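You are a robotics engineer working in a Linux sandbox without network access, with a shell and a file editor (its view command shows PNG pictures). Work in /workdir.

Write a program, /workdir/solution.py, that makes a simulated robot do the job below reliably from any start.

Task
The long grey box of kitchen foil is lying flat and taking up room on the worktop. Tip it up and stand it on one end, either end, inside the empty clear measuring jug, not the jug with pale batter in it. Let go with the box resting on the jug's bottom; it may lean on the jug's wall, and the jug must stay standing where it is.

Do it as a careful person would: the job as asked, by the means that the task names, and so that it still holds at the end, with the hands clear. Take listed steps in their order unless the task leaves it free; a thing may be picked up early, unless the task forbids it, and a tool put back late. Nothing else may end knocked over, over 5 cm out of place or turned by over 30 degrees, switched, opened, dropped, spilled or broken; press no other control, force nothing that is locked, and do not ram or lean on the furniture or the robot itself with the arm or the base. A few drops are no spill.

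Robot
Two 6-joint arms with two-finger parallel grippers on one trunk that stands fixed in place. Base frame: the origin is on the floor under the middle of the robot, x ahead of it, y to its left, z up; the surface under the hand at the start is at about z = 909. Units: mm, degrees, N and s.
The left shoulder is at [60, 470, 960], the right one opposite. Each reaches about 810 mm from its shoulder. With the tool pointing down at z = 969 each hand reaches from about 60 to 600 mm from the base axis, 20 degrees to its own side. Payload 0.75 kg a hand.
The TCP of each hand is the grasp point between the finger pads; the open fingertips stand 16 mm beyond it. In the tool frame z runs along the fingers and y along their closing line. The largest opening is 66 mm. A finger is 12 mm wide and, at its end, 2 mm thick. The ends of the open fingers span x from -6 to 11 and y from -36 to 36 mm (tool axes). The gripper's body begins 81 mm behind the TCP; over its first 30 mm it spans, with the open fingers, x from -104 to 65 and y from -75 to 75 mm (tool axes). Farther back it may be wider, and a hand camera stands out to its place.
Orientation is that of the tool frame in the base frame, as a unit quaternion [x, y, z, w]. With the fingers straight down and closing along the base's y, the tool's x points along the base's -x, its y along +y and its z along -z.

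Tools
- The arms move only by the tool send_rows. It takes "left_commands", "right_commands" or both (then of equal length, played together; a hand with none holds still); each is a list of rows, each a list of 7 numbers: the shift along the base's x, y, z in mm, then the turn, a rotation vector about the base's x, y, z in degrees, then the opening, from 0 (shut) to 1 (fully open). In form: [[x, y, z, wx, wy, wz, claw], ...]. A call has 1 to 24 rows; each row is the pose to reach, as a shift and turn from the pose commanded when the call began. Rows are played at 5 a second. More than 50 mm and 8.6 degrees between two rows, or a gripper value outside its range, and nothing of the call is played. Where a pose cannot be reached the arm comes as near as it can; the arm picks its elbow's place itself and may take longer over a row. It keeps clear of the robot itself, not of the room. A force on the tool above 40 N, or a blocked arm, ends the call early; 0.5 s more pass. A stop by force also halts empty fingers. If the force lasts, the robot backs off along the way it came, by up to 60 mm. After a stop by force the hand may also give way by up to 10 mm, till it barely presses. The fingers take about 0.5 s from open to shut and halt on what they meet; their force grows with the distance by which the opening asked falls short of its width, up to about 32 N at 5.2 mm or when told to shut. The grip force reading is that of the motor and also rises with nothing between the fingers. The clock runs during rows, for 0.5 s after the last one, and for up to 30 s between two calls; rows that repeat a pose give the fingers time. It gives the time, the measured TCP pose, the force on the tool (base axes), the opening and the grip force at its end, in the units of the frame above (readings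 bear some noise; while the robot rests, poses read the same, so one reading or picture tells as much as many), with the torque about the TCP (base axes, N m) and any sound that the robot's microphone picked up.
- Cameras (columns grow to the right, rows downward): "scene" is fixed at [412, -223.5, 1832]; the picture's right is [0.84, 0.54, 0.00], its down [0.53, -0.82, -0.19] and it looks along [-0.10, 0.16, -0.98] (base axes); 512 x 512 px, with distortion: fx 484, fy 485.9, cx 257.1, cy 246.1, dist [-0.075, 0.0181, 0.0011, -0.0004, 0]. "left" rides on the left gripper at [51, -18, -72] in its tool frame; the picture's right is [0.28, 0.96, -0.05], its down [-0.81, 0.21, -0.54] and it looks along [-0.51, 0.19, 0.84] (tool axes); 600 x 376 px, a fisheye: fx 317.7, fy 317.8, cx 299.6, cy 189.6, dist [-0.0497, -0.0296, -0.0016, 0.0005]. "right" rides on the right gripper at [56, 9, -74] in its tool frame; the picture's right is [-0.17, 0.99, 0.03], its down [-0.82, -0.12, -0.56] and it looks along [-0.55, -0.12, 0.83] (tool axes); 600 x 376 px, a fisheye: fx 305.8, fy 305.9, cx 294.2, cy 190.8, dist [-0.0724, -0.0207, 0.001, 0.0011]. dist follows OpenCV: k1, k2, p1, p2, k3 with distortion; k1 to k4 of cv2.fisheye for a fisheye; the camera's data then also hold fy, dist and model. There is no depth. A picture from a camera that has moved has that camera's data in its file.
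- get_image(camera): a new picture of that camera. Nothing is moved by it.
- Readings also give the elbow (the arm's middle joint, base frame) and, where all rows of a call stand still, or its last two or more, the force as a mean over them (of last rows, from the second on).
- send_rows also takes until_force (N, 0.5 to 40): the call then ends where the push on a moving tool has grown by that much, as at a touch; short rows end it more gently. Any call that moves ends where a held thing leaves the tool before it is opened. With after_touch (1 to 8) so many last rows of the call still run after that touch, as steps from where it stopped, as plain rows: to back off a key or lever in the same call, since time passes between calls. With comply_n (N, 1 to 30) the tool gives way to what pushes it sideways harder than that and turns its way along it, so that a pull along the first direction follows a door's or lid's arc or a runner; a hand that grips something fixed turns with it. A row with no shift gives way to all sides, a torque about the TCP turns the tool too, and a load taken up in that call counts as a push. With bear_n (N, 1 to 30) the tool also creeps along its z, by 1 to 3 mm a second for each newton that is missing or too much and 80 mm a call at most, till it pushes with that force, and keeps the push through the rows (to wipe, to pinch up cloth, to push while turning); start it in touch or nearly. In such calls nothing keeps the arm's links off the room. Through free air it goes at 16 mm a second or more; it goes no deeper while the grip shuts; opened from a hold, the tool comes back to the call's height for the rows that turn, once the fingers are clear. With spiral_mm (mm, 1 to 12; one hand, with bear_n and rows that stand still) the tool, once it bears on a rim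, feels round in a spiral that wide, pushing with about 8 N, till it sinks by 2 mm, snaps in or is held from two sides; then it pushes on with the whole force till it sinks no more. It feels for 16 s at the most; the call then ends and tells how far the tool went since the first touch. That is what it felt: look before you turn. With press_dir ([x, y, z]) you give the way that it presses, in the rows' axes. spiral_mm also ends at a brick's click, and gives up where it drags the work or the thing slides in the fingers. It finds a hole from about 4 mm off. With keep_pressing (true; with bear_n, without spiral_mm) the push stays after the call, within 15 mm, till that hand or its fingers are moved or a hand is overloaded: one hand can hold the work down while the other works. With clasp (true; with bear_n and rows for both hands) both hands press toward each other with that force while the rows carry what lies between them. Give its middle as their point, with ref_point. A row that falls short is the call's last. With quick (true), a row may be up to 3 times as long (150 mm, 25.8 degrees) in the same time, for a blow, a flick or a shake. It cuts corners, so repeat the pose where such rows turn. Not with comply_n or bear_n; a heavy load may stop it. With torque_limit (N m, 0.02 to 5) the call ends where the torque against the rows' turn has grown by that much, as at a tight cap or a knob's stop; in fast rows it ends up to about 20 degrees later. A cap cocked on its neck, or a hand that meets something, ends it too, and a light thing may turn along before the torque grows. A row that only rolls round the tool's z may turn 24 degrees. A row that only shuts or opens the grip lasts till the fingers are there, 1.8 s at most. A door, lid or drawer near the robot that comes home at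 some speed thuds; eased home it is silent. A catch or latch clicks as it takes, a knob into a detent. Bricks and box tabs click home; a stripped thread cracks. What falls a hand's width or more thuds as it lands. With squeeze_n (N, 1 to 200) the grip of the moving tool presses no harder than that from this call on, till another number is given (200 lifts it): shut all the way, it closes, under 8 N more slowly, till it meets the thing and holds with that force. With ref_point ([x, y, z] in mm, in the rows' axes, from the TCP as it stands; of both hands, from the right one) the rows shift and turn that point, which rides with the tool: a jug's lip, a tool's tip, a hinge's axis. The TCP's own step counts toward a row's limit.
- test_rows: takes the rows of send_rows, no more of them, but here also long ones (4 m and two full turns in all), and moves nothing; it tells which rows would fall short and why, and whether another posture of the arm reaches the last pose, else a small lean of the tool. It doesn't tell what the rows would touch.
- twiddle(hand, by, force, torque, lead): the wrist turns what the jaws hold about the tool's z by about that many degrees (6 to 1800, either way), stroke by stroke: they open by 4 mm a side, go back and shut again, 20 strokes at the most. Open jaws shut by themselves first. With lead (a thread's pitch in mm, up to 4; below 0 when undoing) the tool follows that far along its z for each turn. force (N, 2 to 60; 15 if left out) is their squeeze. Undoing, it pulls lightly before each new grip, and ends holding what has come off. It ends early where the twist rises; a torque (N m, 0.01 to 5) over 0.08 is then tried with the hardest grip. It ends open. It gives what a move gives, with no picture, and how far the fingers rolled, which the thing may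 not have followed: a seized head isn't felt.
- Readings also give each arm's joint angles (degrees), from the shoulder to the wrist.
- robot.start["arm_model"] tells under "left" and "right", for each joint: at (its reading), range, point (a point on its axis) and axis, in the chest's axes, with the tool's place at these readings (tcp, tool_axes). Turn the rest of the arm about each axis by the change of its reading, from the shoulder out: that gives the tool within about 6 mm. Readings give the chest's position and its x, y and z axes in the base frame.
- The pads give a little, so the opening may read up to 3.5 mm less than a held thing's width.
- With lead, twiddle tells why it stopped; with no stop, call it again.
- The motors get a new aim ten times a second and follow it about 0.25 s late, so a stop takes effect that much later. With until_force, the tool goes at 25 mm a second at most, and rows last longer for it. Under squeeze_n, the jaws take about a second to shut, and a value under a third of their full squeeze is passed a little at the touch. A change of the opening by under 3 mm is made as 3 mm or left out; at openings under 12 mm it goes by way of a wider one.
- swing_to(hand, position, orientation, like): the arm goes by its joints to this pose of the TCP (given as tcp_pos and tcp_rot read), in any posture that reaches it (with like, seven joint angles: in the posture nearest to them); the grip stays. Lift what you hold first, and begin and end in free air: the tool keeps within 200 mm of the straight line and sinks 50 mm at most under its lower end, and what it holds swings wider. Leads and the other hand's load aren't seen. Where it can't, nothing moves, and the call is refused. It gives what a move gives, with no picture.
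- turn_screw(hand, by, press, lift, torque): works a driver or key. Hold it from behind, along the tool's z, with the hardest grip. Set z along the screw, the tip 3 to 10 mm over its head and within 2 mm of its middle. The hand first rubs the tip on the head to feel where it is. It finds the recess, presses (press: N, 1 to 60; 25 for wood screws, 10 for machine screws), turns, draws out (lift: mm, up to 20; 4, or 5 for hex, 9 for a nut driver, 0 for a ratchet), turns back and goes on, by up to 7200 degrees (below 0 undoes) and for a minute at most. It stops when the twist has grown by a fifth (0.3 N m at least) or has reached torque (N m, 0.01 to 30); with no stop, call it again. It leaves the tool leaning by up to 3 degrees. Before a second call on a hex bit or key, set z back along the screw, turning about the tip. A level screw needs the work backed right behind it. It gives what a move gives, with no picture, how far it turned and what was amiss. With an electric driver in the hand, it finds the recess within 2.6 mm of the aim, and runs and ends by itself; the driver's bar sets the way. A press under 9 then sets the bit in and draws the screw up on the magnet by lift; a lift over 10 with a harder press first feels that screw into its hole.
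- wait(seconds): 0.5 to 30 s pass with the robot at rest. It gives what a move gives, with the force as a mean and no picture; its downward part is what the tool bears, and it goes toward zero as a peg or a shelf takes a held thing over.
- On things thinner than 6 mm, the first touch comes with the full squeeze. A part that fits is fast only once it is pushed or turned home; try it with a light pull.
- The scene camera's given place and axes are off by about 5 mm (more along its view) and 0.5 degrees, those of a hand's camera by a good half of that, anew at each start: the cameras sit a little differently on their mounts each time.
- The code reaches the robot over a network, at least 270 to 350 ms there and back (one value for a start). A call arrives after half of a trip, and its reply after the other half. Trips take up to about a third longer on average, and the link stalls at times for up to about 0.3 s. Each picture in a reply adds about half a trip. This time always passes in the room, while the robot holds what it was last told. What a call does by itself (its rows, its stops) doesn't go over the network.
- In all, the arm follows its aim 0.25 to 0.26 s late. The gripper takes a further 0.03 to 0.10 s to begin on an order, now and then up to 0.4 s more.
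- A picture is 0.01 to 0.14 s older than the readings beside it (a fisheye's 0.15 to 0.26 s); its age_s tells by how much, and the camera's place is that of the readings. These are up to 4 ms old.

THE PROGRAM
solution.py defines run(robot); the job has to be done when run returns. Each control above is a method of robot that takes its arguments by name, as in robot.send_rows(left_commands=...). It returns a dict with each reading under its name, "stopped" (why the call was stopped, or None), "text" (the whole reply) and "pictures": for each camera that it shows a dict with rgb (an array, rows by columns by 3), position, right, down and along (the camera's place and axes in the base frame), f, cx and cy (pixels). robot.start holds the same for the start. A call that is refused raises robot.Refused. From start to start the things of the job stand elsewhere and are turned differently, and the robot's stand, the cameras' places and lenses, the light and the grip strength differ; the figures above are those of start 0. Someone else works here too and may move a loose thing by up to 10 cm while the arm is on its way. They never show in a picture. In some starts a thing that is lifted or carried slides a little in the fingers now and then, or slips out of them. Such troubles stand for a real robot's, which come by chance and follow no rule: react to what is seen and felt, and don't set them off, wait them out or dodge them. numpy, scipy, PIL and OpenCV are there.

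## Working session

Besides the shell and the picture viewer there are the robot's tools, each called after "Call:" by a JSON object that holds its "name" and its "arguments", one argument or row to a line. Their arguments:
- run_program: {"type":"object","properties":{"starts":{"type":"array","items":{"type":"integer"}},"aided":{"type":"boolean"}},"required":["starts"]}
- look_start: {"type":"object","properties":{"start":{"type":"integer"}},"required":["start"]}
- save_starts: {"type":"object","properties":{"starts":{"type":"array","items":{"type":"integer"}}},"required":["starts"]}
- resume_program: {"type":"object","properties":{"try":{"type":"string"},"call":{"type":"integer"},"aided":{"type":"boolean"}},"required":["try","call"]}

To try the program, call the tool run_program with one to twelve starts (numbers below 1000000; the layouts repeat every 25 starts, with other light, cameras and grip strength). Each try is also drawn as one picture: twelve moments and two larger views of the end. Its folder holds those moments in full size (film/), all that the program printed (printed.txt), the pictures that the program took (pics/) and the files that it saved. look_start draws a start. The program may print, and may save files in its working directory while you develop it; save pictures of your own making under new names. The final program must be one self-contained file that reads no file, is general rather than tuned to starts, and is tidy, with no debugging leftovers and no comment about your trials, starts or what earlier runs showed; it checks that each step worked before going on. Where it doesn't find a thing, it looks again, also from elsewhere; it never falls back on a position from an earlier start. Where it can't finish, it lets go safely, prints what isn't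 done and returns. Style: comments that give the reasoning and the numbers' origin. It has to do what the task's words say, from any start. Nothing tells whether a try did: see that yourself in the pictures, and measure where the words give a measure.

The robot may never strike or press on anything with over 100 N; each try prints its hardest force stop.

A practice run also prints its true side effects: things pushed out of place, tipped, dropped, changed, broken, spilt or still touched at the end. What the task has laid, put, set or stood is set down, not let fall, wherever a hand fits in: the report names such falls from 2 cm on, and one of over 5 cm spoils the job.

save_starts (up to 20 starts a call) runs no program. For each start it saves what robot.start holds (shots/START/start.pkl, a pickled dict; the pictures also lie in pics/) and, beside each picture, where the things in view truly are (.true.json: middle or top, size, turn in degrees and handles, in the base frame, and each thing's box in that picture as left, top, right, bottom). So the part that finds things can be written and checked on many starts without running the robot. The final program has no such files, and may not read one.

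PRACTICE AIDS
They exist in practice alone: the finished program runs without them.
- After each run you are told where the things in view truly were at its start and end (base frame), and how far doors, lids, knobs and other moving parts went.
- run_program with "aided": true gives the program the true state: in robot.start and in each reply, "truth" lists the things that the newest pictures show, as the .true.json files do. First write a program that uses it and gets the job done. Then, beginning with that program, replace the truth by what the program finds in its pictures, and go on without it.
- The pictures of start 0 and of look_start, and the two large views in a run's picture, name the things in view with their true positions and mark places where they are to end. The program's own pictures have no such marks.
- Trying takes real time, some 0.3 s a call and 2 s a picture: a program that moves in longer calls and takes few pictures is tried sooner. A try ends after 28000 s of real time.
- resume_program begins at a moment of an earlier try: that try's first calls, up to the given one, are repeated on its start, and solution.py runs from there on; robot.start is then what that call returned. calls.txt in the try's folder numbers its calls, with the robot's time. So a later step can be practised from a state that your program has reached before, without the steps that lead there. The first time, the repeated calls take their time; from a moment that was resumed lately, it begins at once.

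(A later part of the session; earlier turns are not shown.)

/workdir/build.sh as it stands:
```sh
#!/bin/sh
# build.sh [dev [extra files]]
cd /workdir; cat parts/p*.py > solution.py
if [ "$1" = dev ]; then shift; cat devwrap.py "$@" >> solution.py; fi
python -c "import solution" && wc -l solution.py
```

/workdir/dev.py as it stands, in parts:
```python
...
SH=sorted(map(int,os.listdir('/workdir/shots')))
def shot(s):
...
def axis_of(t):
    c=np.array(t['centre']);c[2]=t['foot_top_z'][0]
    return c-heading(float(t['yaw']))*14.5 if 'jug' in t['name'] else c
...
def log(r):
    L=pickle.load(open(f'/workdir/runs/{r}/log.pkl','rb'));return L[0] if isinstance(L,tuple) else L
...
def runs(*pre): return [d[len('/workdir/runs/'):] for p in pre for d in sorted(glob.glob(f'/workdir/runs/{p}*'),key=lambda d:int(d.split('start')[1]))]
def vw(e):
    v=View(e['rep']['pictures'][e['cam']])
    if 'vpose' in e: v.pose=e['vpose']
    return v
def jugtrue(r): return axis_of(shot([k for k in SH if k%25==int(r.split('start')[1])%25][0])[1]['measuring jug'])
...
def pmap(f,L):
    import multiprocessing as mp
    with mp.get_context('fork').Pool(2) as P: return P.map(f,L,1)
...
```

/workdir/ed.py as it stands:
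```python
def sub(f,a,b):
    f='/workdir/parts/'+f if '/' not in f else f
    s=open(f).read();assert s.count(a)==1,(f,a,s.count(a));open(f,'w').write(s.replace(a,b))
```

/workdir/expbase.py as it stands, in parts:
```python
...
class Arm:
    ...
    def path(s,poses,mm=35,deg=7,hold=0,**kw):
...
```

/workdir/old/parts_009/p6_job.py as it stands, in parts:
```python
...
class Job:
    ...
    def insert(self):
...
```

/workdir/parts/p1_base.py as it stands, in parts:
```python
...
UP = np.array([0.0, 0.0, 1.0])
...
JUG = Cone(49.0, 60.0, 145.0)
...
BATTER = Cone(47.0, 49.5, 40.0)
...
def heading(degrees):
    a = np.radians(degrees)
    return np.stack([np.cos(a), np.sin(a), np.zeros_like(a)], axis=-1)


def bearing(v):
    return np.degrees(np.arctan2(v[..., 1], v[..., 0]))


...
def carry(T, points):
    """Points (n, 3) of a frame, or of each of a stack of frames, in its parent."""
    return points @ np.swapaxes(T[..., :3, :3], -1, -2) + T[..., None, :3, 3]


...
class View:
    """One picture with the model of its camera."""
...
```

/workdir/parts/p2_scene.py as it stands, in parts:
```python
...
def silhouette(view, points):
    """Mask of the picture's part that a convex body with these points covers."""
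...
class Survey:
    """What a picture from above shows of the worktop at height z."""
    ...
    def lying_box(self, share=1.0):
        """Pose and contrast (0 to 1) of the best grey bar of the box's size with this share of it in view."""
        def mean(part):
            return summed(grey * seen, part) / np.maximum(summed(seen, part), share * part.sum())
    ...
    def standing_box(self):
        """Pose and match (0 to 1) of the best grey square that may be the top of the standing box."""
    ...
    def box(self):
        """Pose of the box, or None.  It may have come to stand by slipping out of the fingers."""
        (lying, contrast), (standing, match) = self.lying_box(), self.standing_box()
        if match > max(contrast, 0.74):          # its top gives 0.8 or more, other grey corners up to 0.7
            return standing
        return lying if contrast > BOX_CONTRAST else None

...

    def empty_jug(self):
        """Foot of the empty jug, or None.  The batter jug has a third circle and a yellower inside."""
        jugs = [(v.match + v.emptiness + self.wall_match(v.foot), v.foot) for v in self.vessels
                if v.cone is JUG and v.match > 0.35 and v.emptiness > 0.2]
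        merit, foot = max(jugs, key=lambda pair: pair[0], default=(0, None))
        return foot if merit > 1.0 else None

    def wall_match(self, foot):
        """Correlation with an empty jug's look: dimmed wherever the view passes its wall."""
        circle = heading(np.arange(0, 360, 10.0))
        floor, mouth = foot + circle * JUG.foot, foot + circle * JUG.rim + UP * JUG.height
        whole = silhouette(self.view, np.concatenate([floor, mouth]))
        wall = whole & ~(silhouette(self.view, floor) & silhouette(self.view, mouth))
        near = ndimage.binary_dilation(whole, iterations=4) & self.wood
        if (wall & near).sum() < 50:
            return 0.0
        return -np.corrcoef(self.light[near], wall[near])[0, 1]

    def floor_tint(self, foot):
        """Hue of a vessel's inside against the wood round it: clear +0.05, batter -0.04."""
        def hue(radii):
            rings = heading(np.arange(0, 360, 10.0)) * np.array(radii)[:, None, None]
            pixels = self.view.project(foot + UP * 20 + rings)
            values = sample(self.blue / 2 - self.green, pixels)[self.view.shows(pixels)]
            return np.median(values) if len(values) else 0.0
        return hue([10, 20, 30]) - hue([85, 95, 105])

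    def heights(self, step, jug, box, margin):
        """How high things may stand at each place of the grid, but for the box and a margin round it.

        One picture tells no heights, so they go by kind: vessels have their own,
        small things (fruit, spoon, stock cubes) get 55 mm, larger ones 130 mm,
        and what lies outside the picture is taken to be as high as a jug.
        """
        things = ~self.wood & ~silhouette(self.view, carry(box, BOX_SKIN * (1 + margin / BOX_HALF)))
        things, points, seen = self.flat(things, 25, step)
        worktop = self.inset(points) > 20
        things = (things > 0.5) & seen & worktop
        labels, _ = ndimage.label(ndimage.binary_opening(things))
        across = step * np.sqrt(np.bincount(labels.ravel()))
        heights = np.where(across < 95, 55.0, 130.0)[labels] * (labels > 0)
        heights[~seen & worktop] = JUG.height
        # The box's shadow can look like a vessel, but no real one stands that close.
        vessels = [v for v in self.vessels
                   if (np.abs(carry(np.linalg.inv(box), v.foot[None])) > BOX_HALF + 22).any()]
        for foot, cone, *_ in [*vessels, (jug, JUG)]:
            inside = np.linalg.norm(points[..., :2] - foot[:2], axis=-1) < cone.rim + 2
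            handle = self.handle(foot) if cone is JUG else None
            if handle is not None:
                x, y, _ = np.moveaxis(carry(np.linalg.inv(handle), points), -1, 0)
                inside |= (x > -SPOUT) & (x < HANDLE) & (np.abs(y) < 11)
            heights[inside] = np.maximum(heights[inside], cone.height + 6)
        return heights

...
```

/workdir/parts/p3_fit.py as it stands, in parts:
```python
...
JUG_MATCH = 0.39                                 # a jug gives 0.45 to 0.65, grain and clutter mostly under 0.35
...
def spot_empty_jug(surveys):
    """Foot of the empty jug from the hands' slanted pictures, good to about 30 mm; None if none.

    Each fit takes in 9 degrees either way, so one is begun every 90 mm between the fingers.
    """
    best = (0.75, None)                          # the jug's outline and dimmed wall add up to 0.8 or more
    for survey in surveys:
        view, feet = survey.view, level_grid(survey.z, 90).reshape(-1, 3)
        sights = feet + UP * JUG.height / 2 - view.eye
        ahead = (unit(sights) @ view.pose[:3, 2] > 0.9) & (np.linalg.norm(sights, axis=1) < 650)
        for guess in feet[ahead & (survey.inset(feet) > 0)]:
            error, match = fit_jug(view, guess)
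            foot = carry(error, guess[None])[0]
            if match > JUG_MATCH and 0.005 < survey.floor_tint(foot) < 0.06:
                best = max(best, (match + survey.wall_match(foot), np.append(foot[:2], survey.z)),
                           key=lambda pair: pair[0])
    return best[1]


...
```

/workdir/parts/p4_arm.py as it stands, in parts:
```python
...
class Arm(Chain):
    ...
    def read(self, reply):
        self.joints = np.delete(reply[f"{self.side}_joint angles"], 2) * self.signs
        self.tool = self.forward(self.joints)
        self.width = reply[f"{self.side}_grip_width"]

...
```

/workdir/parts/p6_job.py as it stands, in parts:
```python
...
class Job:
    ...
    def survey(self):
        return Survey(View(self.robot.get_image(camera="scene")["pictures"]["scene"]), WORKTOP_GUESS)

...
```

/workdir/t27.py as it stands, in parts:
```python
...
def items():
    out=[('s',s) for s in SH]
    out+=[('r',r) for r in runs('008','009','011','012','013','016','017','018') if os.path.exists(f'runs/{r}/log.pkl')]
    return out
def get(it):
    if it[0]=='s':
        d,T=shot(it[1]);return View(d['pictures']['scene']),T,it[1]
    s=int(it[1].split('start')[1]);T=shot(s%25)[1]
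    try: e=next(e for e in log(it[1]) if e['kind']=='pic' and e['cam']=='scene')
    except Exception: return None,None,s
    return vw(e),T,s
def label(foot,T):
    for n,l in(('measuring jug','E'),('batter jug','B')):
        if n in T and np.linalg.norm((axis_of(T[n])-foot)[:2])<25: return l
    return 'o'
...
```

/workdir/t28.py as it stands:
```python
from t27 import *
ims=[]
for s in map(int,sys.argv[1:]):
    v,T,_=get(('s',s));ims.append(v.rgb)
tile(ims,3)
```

```bash
cd /workdir && cat t20.py; cat > /tmp/e1.py <<'E'
import sys; sys.path.insert(0,'/workdir')
from ed import sub
f='parts/p2_scene.py'
s=open(f).read()
a=s.index('    def empty_jug(self):');b=s.index('    def heights(self')
s=s[:a]+'''    def empty_jug(self):
        """Foot of the empty jug, or None.  The batter jug has a third circle and a yellower inside."""
        best = (0.27, None)                      # the empty jug gives 0.33 or more, the batter jug up to 0.22
        for foot, cone, match, emptiness in self.vessels:
            clearness, tint = self.jug_look(foot)
            if cone is JUG and match + clearness > 0.5:          # bowls give up to 0.4
                best = max(best, (emptiness + 8 * tint, foot), key=lambda pair: pair[0])
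        return best[1]

    def jug_look(self, foot):
        """How much a place looks like a clear jug (at most 1), and the hue of its inside against its wall.

        Such a jug dims the wood wherever the view passes its wall, and its inside is
        smooth, unlike that of a bowl of rice.  The hue is about +0.05, with batter -0.035.
        """
        def covered(*circles):
            return silhouette(self.view, np.concatenate(
                [foot + heading(np.arange(0, 360, 10.0)) * radius + UP * height for radius, height in circles]))
        floor, mouth = (JUG.foot, 0), (JUG.rim, JUG.height)
        wall = covered(floor, mouth) & ~(covered(floor) & covered(mouth))
        near = ndimage.binary_dilation(covered(floor, mouth), iterations=4) & self.wood
        inside = covered((BATTER.rim - 5, BATTER.height))
        around = covered((JUG.foot + 5, 0), (JUG.rim + 5, JUG.height)) & self.wood
        around &= ~covered(floor, (BATTER.rim + 4, BATTER.height))
        if min((wall & near).sum(), (near & ~wall).sum(), inside.sum(), around.sum()) < 50:
            return -1.0, 0.0
        rough = np.median(np.abs(self.view.light - cv2.GaussianBlur(self.view.light, (0, 0), 2))[inside])
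        hue = self.blue / 2 - self.green
        return (-np.corrcoef(self.light[near], wall[near])[0, 1] - 6 * rough,
                np.median(hue[inside]) - hue[around].mean())

'''+s[b:]
open(f,'w').write(s)
E
python /tmp/e1.py; cat > t30.py <<'E'
from t27 import *
def f(it):
    v,T,s=get(it)
    if v is None: return []
    S=Survey(v,910);j=S.empty_jug()
    return [(it,label(x.foot,T),x.foot[:2],[x.match,x.emptiness,*S.jug_look(x.foot)],None if j is None else label(j,T)) for x in S.vessels if x.cone is JUG]
if __name__=='__main__':
  R=sum(pmap(f,[i for i in items() if len(sys.argv)<2 or (i[0]=='s' and i[1]>=int(sys.argv[1]))]),[]);pickle.dump(R,open('/tmp/t30.pkl','wb'))
  np.set_printoptions(precision=2)
  print('wrong',sorted({(str(r[0][1]),r[4]) for r in R if r[4]!='E'},key=str))
  F=np.array([r[3] for r in R]);L=np.array([r[1] for r in R]);I=np.array([str(r[0][1]) for r in R])
  x=F[:,1]+8*F[:,3];y=F[:,0]+F[:,2]
  for n,v,l,sg in(('empt',x,'E',1),('empt',x,'B',-1),('clear',y,'E',1),('clear',y,'o',-1)):
      print(n,l,*['%s:%.2f'%(I[i],v[i]) for i in np.argsort(sg*v+100*(L!=l))[:8]])
E
python t30.py
```

```text
from dev import *
def one(r):
    L=log(r);J=jugtrue(r);S0=Survey(vw(next(e for e in L if e['kind']=='pic')),910.);cache={};good=[];bad=[]
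    for e in L:
        if e['kind']=='fit_jug' and e['out'][1]>0.36 and abs(e['args'][0][2]-910)<1e-6:
            k=e['vpose'].tobytes()
            if k not in cache: cache[k]=Survey(vw(min((p for p in L if p['kind']=='pic'),key=lambda p:np.abs(np.array(p['rep']['pictures'][p['cam']]['position'])-e['vpose'][:3,3]).sum())),910.,front=S0.front)
            S=cache[k];f=carry(e['out'][0],e['args'][0][None])[0];d=np.linalg.norm((f-J)[:2]);t=S.floor_tint(f);w=S.wall_match(f)
            (good if d<50 else bad).append((e['out'][1]+w,e['out'][1],t,d))
    fm=lambda X:' '.join('%.0f/%.0f/%.0f/%.0f'%(100*a,100*b,100*c,d) for a,b,c,d in X)
    print(r,'good',fm(sorted(good)[::-1][:10]),'\n   bad',fm(sorted([b for b in bad if 0<b[2]<.06])[::-1][:6]),'\n   bad any tint',fm(sorted(bad)[::-1][:3]),flush=True)
pmap(one,runs('014'))
wrong [('108', None)]
empt E 108:0.32 1:0.33 008_start1:0.34 63:0.35 89:0.35 018_start79:0.36 91:0.39 79:0.40
empt B 77:0.22 117:0.21 13:0.19 36:0.17 88:0.16 017_start37:0.10 012_start37:0.10 018_start37:0.10
clear E 108:0.32 103:0.67 90:0.68 112:0.69 63:0.74 82:0.82 84:0.84 81:0.85
clear o 012_start28:0.61 016_start52:0.46 8:0.45 008_start8:0.45 011_start8:0.45 19:0.42 018_start58:0.42 111:0.41
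```

```bash
cd /workdir && python - <<'E'
import pickle,numpy as np
np.set_printoptions(precision=2,suppress=True)
R=pickle.load(open('/tmp/t30.pkl','rb'))
for r in sorted([r for r in R if r[1]=='o'],key=lambda r:-(r[3][0]+r[3][2]))[:10]:print(r[0][1],r[2],np.array(r[3]),'%.2f'%(r[3][1]+8*r[3][3]))
E
cat > t20.py <<'E'
from dev import *
def one(r):
    L=log(r);J=jugtrue(r);S0=Survey(vw(next(e for e in L if e['kind']=='pic')),910.);cache={};good=[];bad=[]
    for e in L:
        if e['kind']=='fit_jug' and e['out'][1]>0.39 and abs(e['args'][0][2]-910)<1e-6:
            k=e['vpose'].tobytes()
            if k not in cache: cache[k]=Survey(vw(min((p for p in L if p['kind']=='pic'),key=lambda p:np.abs(np.array(p['rep']['pictures'][p['cam']]['position'])-e['vpose'][:3,3]).sum())),910.,front=S0.front)
            S=cache[k];f=carry(e['out'][0],e['args'][0][None])[0];d=np.linalg.norm((f-J)[:2]);w,t=S.jug_look(f)
            (good if d<50 else bad).append((e['out'][1]+w,e['out'][1],t,d))
    fm=lambda X:' '.join('%.0f/%.0f/%.1f/%.0f'%(100*a,100*b,100*c,d) for a,b,c,d in X)
    print(r,'good',fm(sorted(good)[::-1][:8]),'\n   bad',fm(sorted([b for b in bad if 0<b[2]])[::-1][:6]),'\n   bad any tint',fm(sorted(bad)[::-1][:4]),flush=True)
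pmap(one,runs('014','018_start79'))
E
python t20.py
```

```text
012_start28 [674. 114.] [ 0.2  -0.15  0.41 -0.01] -0.26
016_start52 [ 524. -316.] [ 0.21 -0.07  0.25 -0.01] -0.15
8 [592. 300.] [ 0.31 -0.32  0.14 -0.  ] -0.34
008_start8 [592. 300.] [ 0.3  -0.3   0.15 -0.  ] -0.33
011_start8 [592. 300.] [ 0.3  -0.3   0.15 -0.  ] -0.33
19 [670. 178.] [ 0.39 -0.12  0.03  0.14] 0.99
018_start58 [546. 188.] [0.2  0.09 0.21 0.  ] 0.12
111 [766. 106.] [ 0.2  -0.07  0.21  0.02] 0.11
69 [660. 182.] [ 0.26 -0.1   0.14  0.01] 0.01
115 [620. 248.] [ 0.26 -0.13  0.13  0.02] 0.06
014_start5 good 84/56/1.0/21 81/53/0.8/25 71/44/1.6/8 70/41/2.4/21 66/44/0.7/32 64/41/1.8/27 
   bad 75/45/16.3/356 73/41/16.1/344 50/45/0.5/60 28/46/0.5/458 
   bad any tint 75/45/16.3/356 73/41/16.1/344 58/51/-3.1/381 50/45/0.5/60
014_start12 good 94/51/0.8/36 93/51/0.8/36 92/60/1.1/11 83/46/2.9/12 75/52/1.2/22 75/40/2.6/19 71/44/0.9/48 61/44/1.1/12 
   bad 17/40/1.5/153 10/40/1.5/156 10/39/13.0/286 4/40/2.0/191 
   bad any tint 41/47/-2.7/398 40/40/-2.4/382 34/43/-5.6/166 33/40/-0.8/478
014_start7 good 87/51/0.4/5 87/52/0.4/9 86/53/0.4/23 86/47/0.4/12 84/54/-0.5/5 83/51/0.7/23 83/53/-0.5/5 83/53/-0.6/5 
   bad  
   bad any tint 49/45/-1.4/186 48/42/-0.3/411 48/45/-1.2/188 48/46/-1.6/188
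014_start13 good 85/58/-0.4/34 84/49/-0.4/39 78/48/0.7/30 76/46/0.6/24 72/47/0.6/26 63/45/-0.3/33 60/50/0.6/25 53/40/-0.4/34 
   bad 60/45/8.5/500 60/45/8.6/501 
   bad any tint 60/45/8.5/500 60/45/8.6/501 50/44/-1.3/364 49/64/-1.5/192
014_start16 good 82/46/2.1/19 76/48/2.1/24 74/40/1.9/19 73/42/0.3/19 72/41/2.1/26 72/40/2.0/19 72/41/0.5/21 71/45/1.9/24 
   bad 30/45/4.3/241 27/41/2.4/238 26/43/7.2/237 26/42/6.9/237 21/41/1.9/249 20/41/1.1/249 
   bad any tint 59/43/-4.8/461 58/42/-4.8/463 58/43/-4.7/463 57/44/-4.8/465
014_start19 good 87/44/0.4/10 86/45/0.5/4 86/47/0.3/4 86/43/0.6/10 85/43/0.4/9 85/45/0.4/4 79/45/1.1/17 79/44/1.0/21 
   bad 48/45/5.8/517 45/43/5.1/516 41/40/6.6/522 17/47/1.7/245 14/44/4.4/245 13/43/1.6/246 
   bad any tint 57/42/-4.3/448 49/43/-4.3/449 48/45/5.8/517 46/39/-4.3/452
018_start79 good 92/46/0.0/35 88/43/-0.0/35 83/40/-0.0/34 78/40/-0.3/34 60/48/0.8/27 59/44/2.2/31 58/44/2.2/30 55/47/0.7/27 
   bad 55/41/15.9/320 51/39/16.0/318 
   bad any tint 55/41/15.9/320 51/39/16.0/318 47/43/-4.3/213 46/44/-4.1/212
```

```bash
cd /workdir && cat > /tmp/e1.py <<'E'
import sys; sys.path.insert(0,'/workdir')
from ed import sub
sub('p2_scene.py',"match + clearness > 0.5:          # bowls give up to 0.4","match + clearness > 0.55:         # it gives 0.67 or more, bowls up to 0.45")
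sub('p3_fit.py',"best = (0.75, None)                          # the jug's","best = (0.7, None)                           # the jug's")
sub('p3_fit.py','''            if match > JUG_MATCH and 0.005 < survey.floor_tint(foot) < 0.06:
                best = max(best, (match + survey.wall_match(foot), np.append(foot[:2], survey.z)),
                           key=lambda pair: pair[0])
''','''            clearness, tint = survey.jug_look(foot)
            # From the side the empty jug's inside has nearly its wall's hue: batter is yellower, rice bluer.
            if match > JUG_MATCH and -0.01 < tint < 0.05:
                best = max(best, (match + clearness, np.append(foot[:2], survey.z)), key=lambda pair: pair[0])
''')
E
python /tmp/e1.py; grep -n "floor_tint\|wall_match" parts/*
```

```text
(no output)
```

Call:
{"name": "save_starts", "arguments": {
  "starts": [125,126,127,128,129,130,131,132,133,134,135,136,137,138,139,140,141,142,143,144]
}}

```text
shots/125: start.pkl, pics/000_scene.true.json, pics/000_right.true.json, pics/000_left.true.json
shots/126: start.pkl, pics/000_scene.true.json, pics/000_right.true.json, pics/000_left.true.json
shots/127: start.pkl, pics/000_scene.true.json, pics/000_right.true.json, pics/000_left.true.json
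shots/128: start.pkl, pics/000_scene.true.json, pics/000_right.true.json, pics/000_left.true.json
shots/129: start.pkl, pics/000_scene.true.json, pics/000_right.true.json, pics/000_left.true.json
shots/130: start.pkl, pics/000_scene.true.json, pics/000_right.true.json, pics/000_left.true.json
shots/131: start.pkl, pics/000_scene.true.json, pics/000_right.true.json, pics/000_left.true.json
shots/132: start.pkl, pics/000_scene.true.json, pics/000_right.true.json, pics/000_left.true.json
shots/133: start.pkl, pics/000_scene.true.json, pics/000_right.true.json, pics/000_left.true.json
shots/134: start.pkl, pics/000_scene.true.json, pics/000_right.true.json, pics/000_left.true.json
shots/135: start.pkl, pics/000_scene.true.json, pics/000_right.true.json, pics/000_left.true.json
shots/136: start.pkl, pics/000_scene.true.json, pics/000_right.true.json, pics/000_left.true.json
shots/137: start.pkl, pics/000_scene.true.json, pics/000_right.true.json, pics/000_left.true.json
shots/138: start.pkl, pics/000_scene.true.json, pics/000_right.true.json, pics/000_left.true.json
shots/139: start.pkl, pics/000_scene.true.json, pics/000_right.true.json, pics/000_left.true.json
shots/140: start.pkl, pics/000_scene.true.json, pics/000_right.true.json, pics/000_left.true.json
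shots/141: start.pkl, pics/000_scene.true.json, pics/000_right.true.json, pics/000_left.true.json
shots/142: start.pkl, pics/000_scene.true.json, pics/000_right.true.json, pics/000_left.true.json
shots/143: start.pkl, pics/000_scene.true.json, pics/000_right.true.json, pics/000_left.true.json
shots/144: start.pkl, pics/000_scene.true.json, pics/000_right.true.json, pics/000_left.true.json
```

Call:
{"name": "save_starts", "arguments": {
  "starts": [150,151,152,153,154,155,156,157,158,159,160,161,162,163,164,165,166,167,168,169]
}}

```text
shots/150: start.pkl, pics/000_scene.true.json, pics/000_right.true.json, pics/000_left.true.json
shots/151: start.pkl, pics/000_scene.true.json, pics/000_right.true.json, pics/000_left.true.json
shots/152: start.pkl, pics/000_scene.true.json, pics/000_right.true.json, pics/000_left.true.json
shots/153: start.pkl, pics/000_scene.true.json, pics/000_right.true.json, pics/000_left.true.json
shots/154: start.pkl, pics/000_scene.true.json, pics/000_right.true.json, pics/000_left.true.json
shots/155: start.pkl, pics/000_scene.true.json, pics/000_right.true.json, pics/000_left.true.json
shots/156: start.pkl, pics/000_scene.true.json, pics/000_right.true.json, pics/000_left.true.json
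shots/157: start.pkl, pics/000_scene.true.json, pics/000_right.true.json, pics/000_left.true.json
shots/158: start.pkl, pics/000_scene.true.json, pics/000_right.true.json, pics/000_left.true.json
shots/159: start.pkl, pics/000_scene.true.json, pics/000_right.true.json, pics/000_left.true.json
shots/160: start.pkl, pics/000_scene.true.json, pics/000_right.true.json, pics/000_left.true.json
shots/161: start.pkl, pics/000_scene.true.json, pics/000_right.true.json, pics/000_left.true.json
shots/162: start.pkl, pics/000_scene.true.json, pics/000_right.true.json, pics/000_left.true.json
shots/163: start.pkl, pics/000_scene.true.json, pics/000_right.true.json, pics/000_left.true.json
shots/164: start.pkl, pics/000_scene.true.json, pics/000_right.true.json, pics/000_left.true.json
shots/165: start.pkl, pics/000_scene.true.json, pics/000_right.true.json, pics/000_left.true.json
shots/166: start.pkl, pics/000_scene.true.json, pics/000_right.true.json, pics/000_left.true.json
shots/167: start.pkl, pics/000_scene.true.json, pics/000_right.true.json, pics/000_left.true.json
shots/168: start.pkl, pics/000_scene.true.json, pics/000_right.true.json, pics/000_left.true.json
shots/169: start.pkl, pics/000_scene.true.json, pics/000_right.true.json, pics/000_left.true.json
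```

Call:
{"name": "save_starts", "arguments": {
  "starts": [175,176,177,178,179,180,181,182,183,184,185,186,187,188,189,190,191,192,193,194]
}}

```text
shots/175: start.pkl, pics/000_scene.true.json, pics/000_right.true.json, pics/000_left.true.json
shots/176: start.pkl, pics/000_scene.true.json, pics/000_right.true.json, pics/000_left.true.json
shots/177: start.pkl, pics/000_scene.true.json, pics/000_right.true.json, pics/000_left.true.json
shots/178: start.pkl, pics/000_scene.true.json, pics/000_right.true.json, pics/000_left.true.json
shots/179: start.pkl, pics/000_scene.true.json, pics/000_right.true.json, pics/000_left.true.json
shots/180: start.pkl, pics/000_scene.true.json, pics/000_right.true.json, pics/000_left.true.json
shots/181: start.pkl, pics/000_scene.true.json, pics/000_right.true.json, pics/000_left.true.json
shots/182: start.pkl, pics/000_scene.true.json, pics/000_right.true.json, pics/000_left.true.json
shots/183: start.pkl, pics/000_scene.true.json, pics/000_right.true.json, pics/000_left.true.json
shots/184: start.pkl, pics/000_scene.true.json, pics/000_right.true.json, pics/000_left.true.json
shots/185: start.pkl, pics/000_scene.true.json, pics/000_right.true.json, pics/000_left.true.json
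shots/186: start.pkl, pics/000_scene.true.json, pics/000_right.true.json, pics/000_left.true.json
shots/187: start.pkl, pics/000_scene.true.json, pics/000_right.true.json, pics/000_left.true.json
shots/188: start.pkl, pics/000_scene.true.json, pics/000_right.true.json, pics/000_left.true.json
shots/189: start.pkl, pics/000_scene.true.json, pics/000_right.true.json, pics/000_left.true.json
shots/190: start.pkl, pics/000_scene.true.json, pics/000_right.true.json, pics/000_left.true.json
shots/191: start.pkl, pics/000_scene.true.json, pics/000_right.true.json, pics/000_left.true.json
shots/192: start.pkl, pics/000_scene.true.json, pics/000_right.true.json, pics/000_left.true.json
shots/193: start.pkl, pics/000_scene.true.json, pics/000_right.true.json, pics/000_left.true.json
shots/194: start.pkl, pics/000_scene.true.json, pics/000_right.true.json, pics/000_left.true.json
```

```bash
cd /workdir && python t30.py 125; cat > t31.py <<'E'
# whole scene stage on all saved shots: box, jug, front edge, plan
from t27 import *
class Rb: pass
def f(s):
    d,T=shot(s);v=View(d['pictures']['scene']);S=Survey(v,910);b=S.box();j=S.empty_jug();tb=T['kitchen foil box']
    c=S.lying_box()[1];m=S.standing_box()[1]
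    eb=None if b is None else np.linalg.norm(b[:2,3]-tb['centre'][:2]);ej=None if j is None else np.linalg.norm((j-axis_of(T['measuring jug']))[:2])
    return s,eb,None if b is None else b[2,0],ej,c,m,bearing(S.front[0]),S.front[1]
R=pmap(f,[s for s in SH if s>=int(sys.argv[1])])
med={k:np.median([r[6:8] for r in R if r[0]%25==k],axis=0) for k in range(20)}
for r in R:
    df=np.array(r[6:8])-med[r[0]%25]
    if r[1] is None or r[1]>20 or r[2]>.5 or r[3] is None or r[3]>20 or r[4]<.72 or r[5]>.68 or abs(df[0])>3 or abs(df[1])>25: print(r[0],*['%.2f'%x if x is not None else None for x in r[1:6]],df)
print(len(R),np.percentile([r[4] for r in R],[0,5,50]))
E
python t31.py 75
```

```text
wrong []
empt E 137:0.35 153:0.38 158:0.40 175:0.41 157:0.42 194:0.43 163:0.46 166:0.47
empt B 128:0.26 152:0.24 180:-0.01 161:-0.04 193:-0.06 183:-0.18 157:-0.22 165:-0.24
clear E 194:0.56 161:0.60 137:0.66 187:0.80 158:0.81 186:0.84 142:0.86 133:0.86
clear o 169:0.68 184:0.57 189:0.51 168:0.44 154:0.43 130:0.39 194:0.39 130:0.38
103 14.76 0.00 4.51 0.82 0.50 [-15. 140.]
106 3.00 0.00 3.63 0.67 0.55 [0. 0.]
108 8.54 0.00 None 0.87 0.52 [  0. -10.]
117 7.62 0.00 8.77 0.94 0.71 [0. 0.]
118 2.00 0.00 2.53 0.91 0.75 [0. 0.]
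127 None None 6.74 0.57 0.49 [-1.  0.]
130 13.60 0.00 10.06 0.95 0.79 [  0. -10.]
131 8.54 0.00 8.00 0.96 0.69 [  1. -15.]
136 7.00 0.00 4.05 0.89 0.47 [ 1. 35.]
153 12.08 0.00 6.95 0.65 0.55 [ 0. -5.]
176 34.13 0.00 5.51 0.63 0.49 [ 0. -5.]
178 43.29 0.00 8.51 0.72 0.61 [0. 0.]
180 8.06 0.00 5.77 0.96 0.73 [0. 0.]
181 4.12 0.00 2.55 0.66 0.52 [5. 5.]
100 [0.6 0.7 0.9]
```

```bash
cd /workdir && python - <<'E'
import pickle,numpy as np
np.set_printoptions(precision=2,suppress=True)
R=pickle.load(open('/tmp/t30.pkl','rb'))
for r in R:
    if r[0][1] in (169,184,189,194,161,128,152):print(r[0][1],r[1],r[2],np.array(r[3]),'%.2f'%(r[3][1]+8*r[3][3]))
E
python t28.py 169 184 194 161 127 130
```

```text
128 B [ 596. -368.] [ 0.73 -0.04  0.52  0.04] 0.26
128 E [418.  44.] [0.63 0.36 0.51 0.06] 0.84
128 o [546. 194.] [ 0.21 -0.15 -0.28 -0.02] -0.30
152 E [474.  36.] [0.63 0.27 0.5  0.05] 0.65
152 B [ 598. -398.] [0.38 0.1  0.34 0.02] 0.24
161 B [ 592. -348.] [ 0.54 -0.14  0.23  0.01] -0.04
161 E [444.  70.] [0.53 0.36 0.08 0.04] 0.69
161 o [588. 250.] [ 0.36 -0.15 -0.37  0.06] 0.33
169 E [536.  12.] [0.74 0.35 0.71 0.05] 0.78
169 B [ 680. -400.] [ 0.41 -0.07  0.6  -0.04] -0.41
169 o [668. 172.] [ 0.27 -0.1  -0.25 -0.01] -0.15
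169 o [ 632. -296.] [ 0.21 -0.08  0.48  0.  ] -0.06
184 E [482. 126.] [0.81 0.56 0.68 0.07] 1.08
184 B [ 664. -282.] [ 0.39  0.02  0.42 -0.06] -0.44
184 o [742.  54.] [ 0.23 -0.07  0.34  0.02] 0.05
189 E [462. -14.] [0.84 0.31 0.62 0.05] 0.69
189 B [ 594. -446.] [ 0.59 -0.37  0.07 -0.05] -0.80
189 o [646. 214.] [ 0.48 -0.04  0.03  0.08] 0.62
194 E [528.  18.] [0.45 0.26 0.11 0.02] 0.43
194 B [ 670. -404.] [ 0.31 -0.13 -0.04 -0.05] -0.52
194 o [630. 190.] [ 0.22 -0.11  0.17  0.01] -0.01
```

View /workdir/pics/a.png

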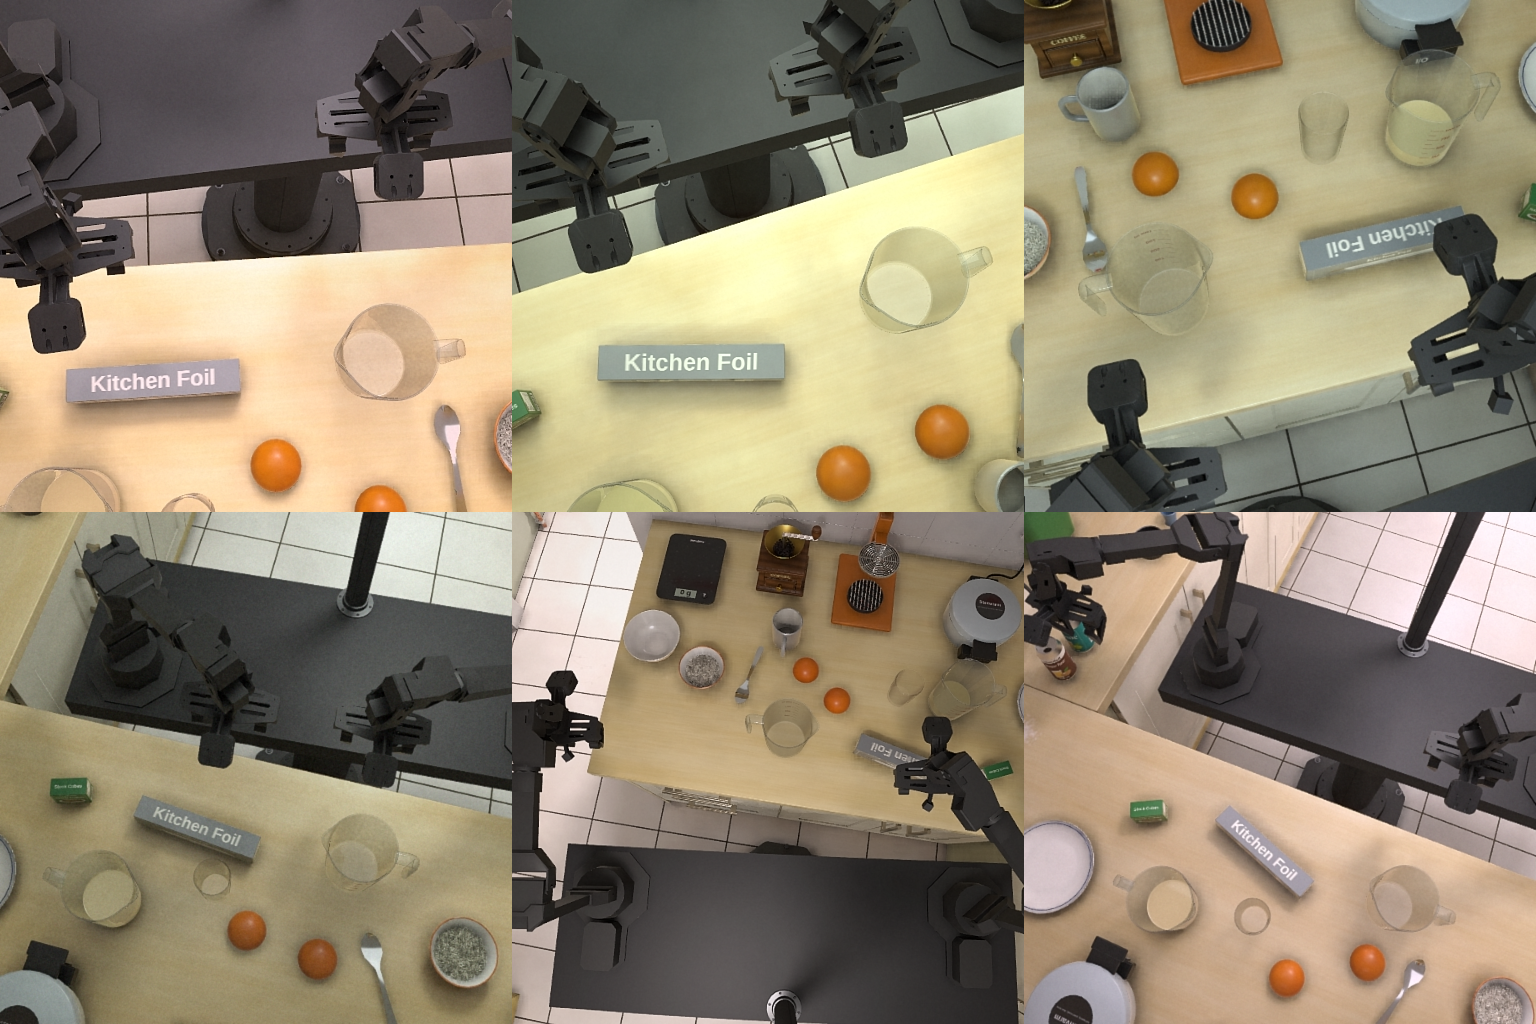

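```bash
cd /workdir && cat > /tmp/e1.py <<'E'
import sys; sys.path.insert(0,'/workdir')
f='parts/p2_scene.py'
s=open(f).read()
a=s.index('    def empty_jug(self):');b=s.index('    def jug_look(self')
s=s[:a]+'''    def empty_jug(self):
        """Foot of the empty jug, or None.  The batter jug has a third circle and a yellower inside."""
        best = (0, None)
        for foot, cone, match, emptiness in self.vessels:
            if cone is JUG and match > 0.3:
                clearness, tint = self.jug_look(foot)
                margin = min(match + clearness - 0.52,           # bowls give less, the jug mostly over 0.8
                             emptiness + 8 * tint - 0.27)        # batter gives less, no batter mostly over 0.4
                best = max(best, (margin, foot), key=lambda pair: pair[0])
        return best[1]

'''+s[b:]
open(f,'w').write(s)
E
python /tmp/e1.py; python t30.py; ./build.sh dev
```

```text
wrong [('108', None)]
empt E 108:0.32 1:0.33 008_start1:0.34 63:0.35 137:0.35 89:0.35 018_start79:0.36 153:0.38
empt B 128:0.26 152:0.24 77:0.22 117:0.21 13:0.19 36:0.17 88:0.16 017_start37:0.10
clear E 108:0.32 194:0.56 161:0.60 137:0.66 103:0.67 90:0.68 112:0.69 63:0.74
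clear o 169:0.68 012_start28:0.61 184:0.57 189:0.51 016_start52:0.46 8:0.45 008_start8:0.45 011_start8:0.45
1437 solution.py
```

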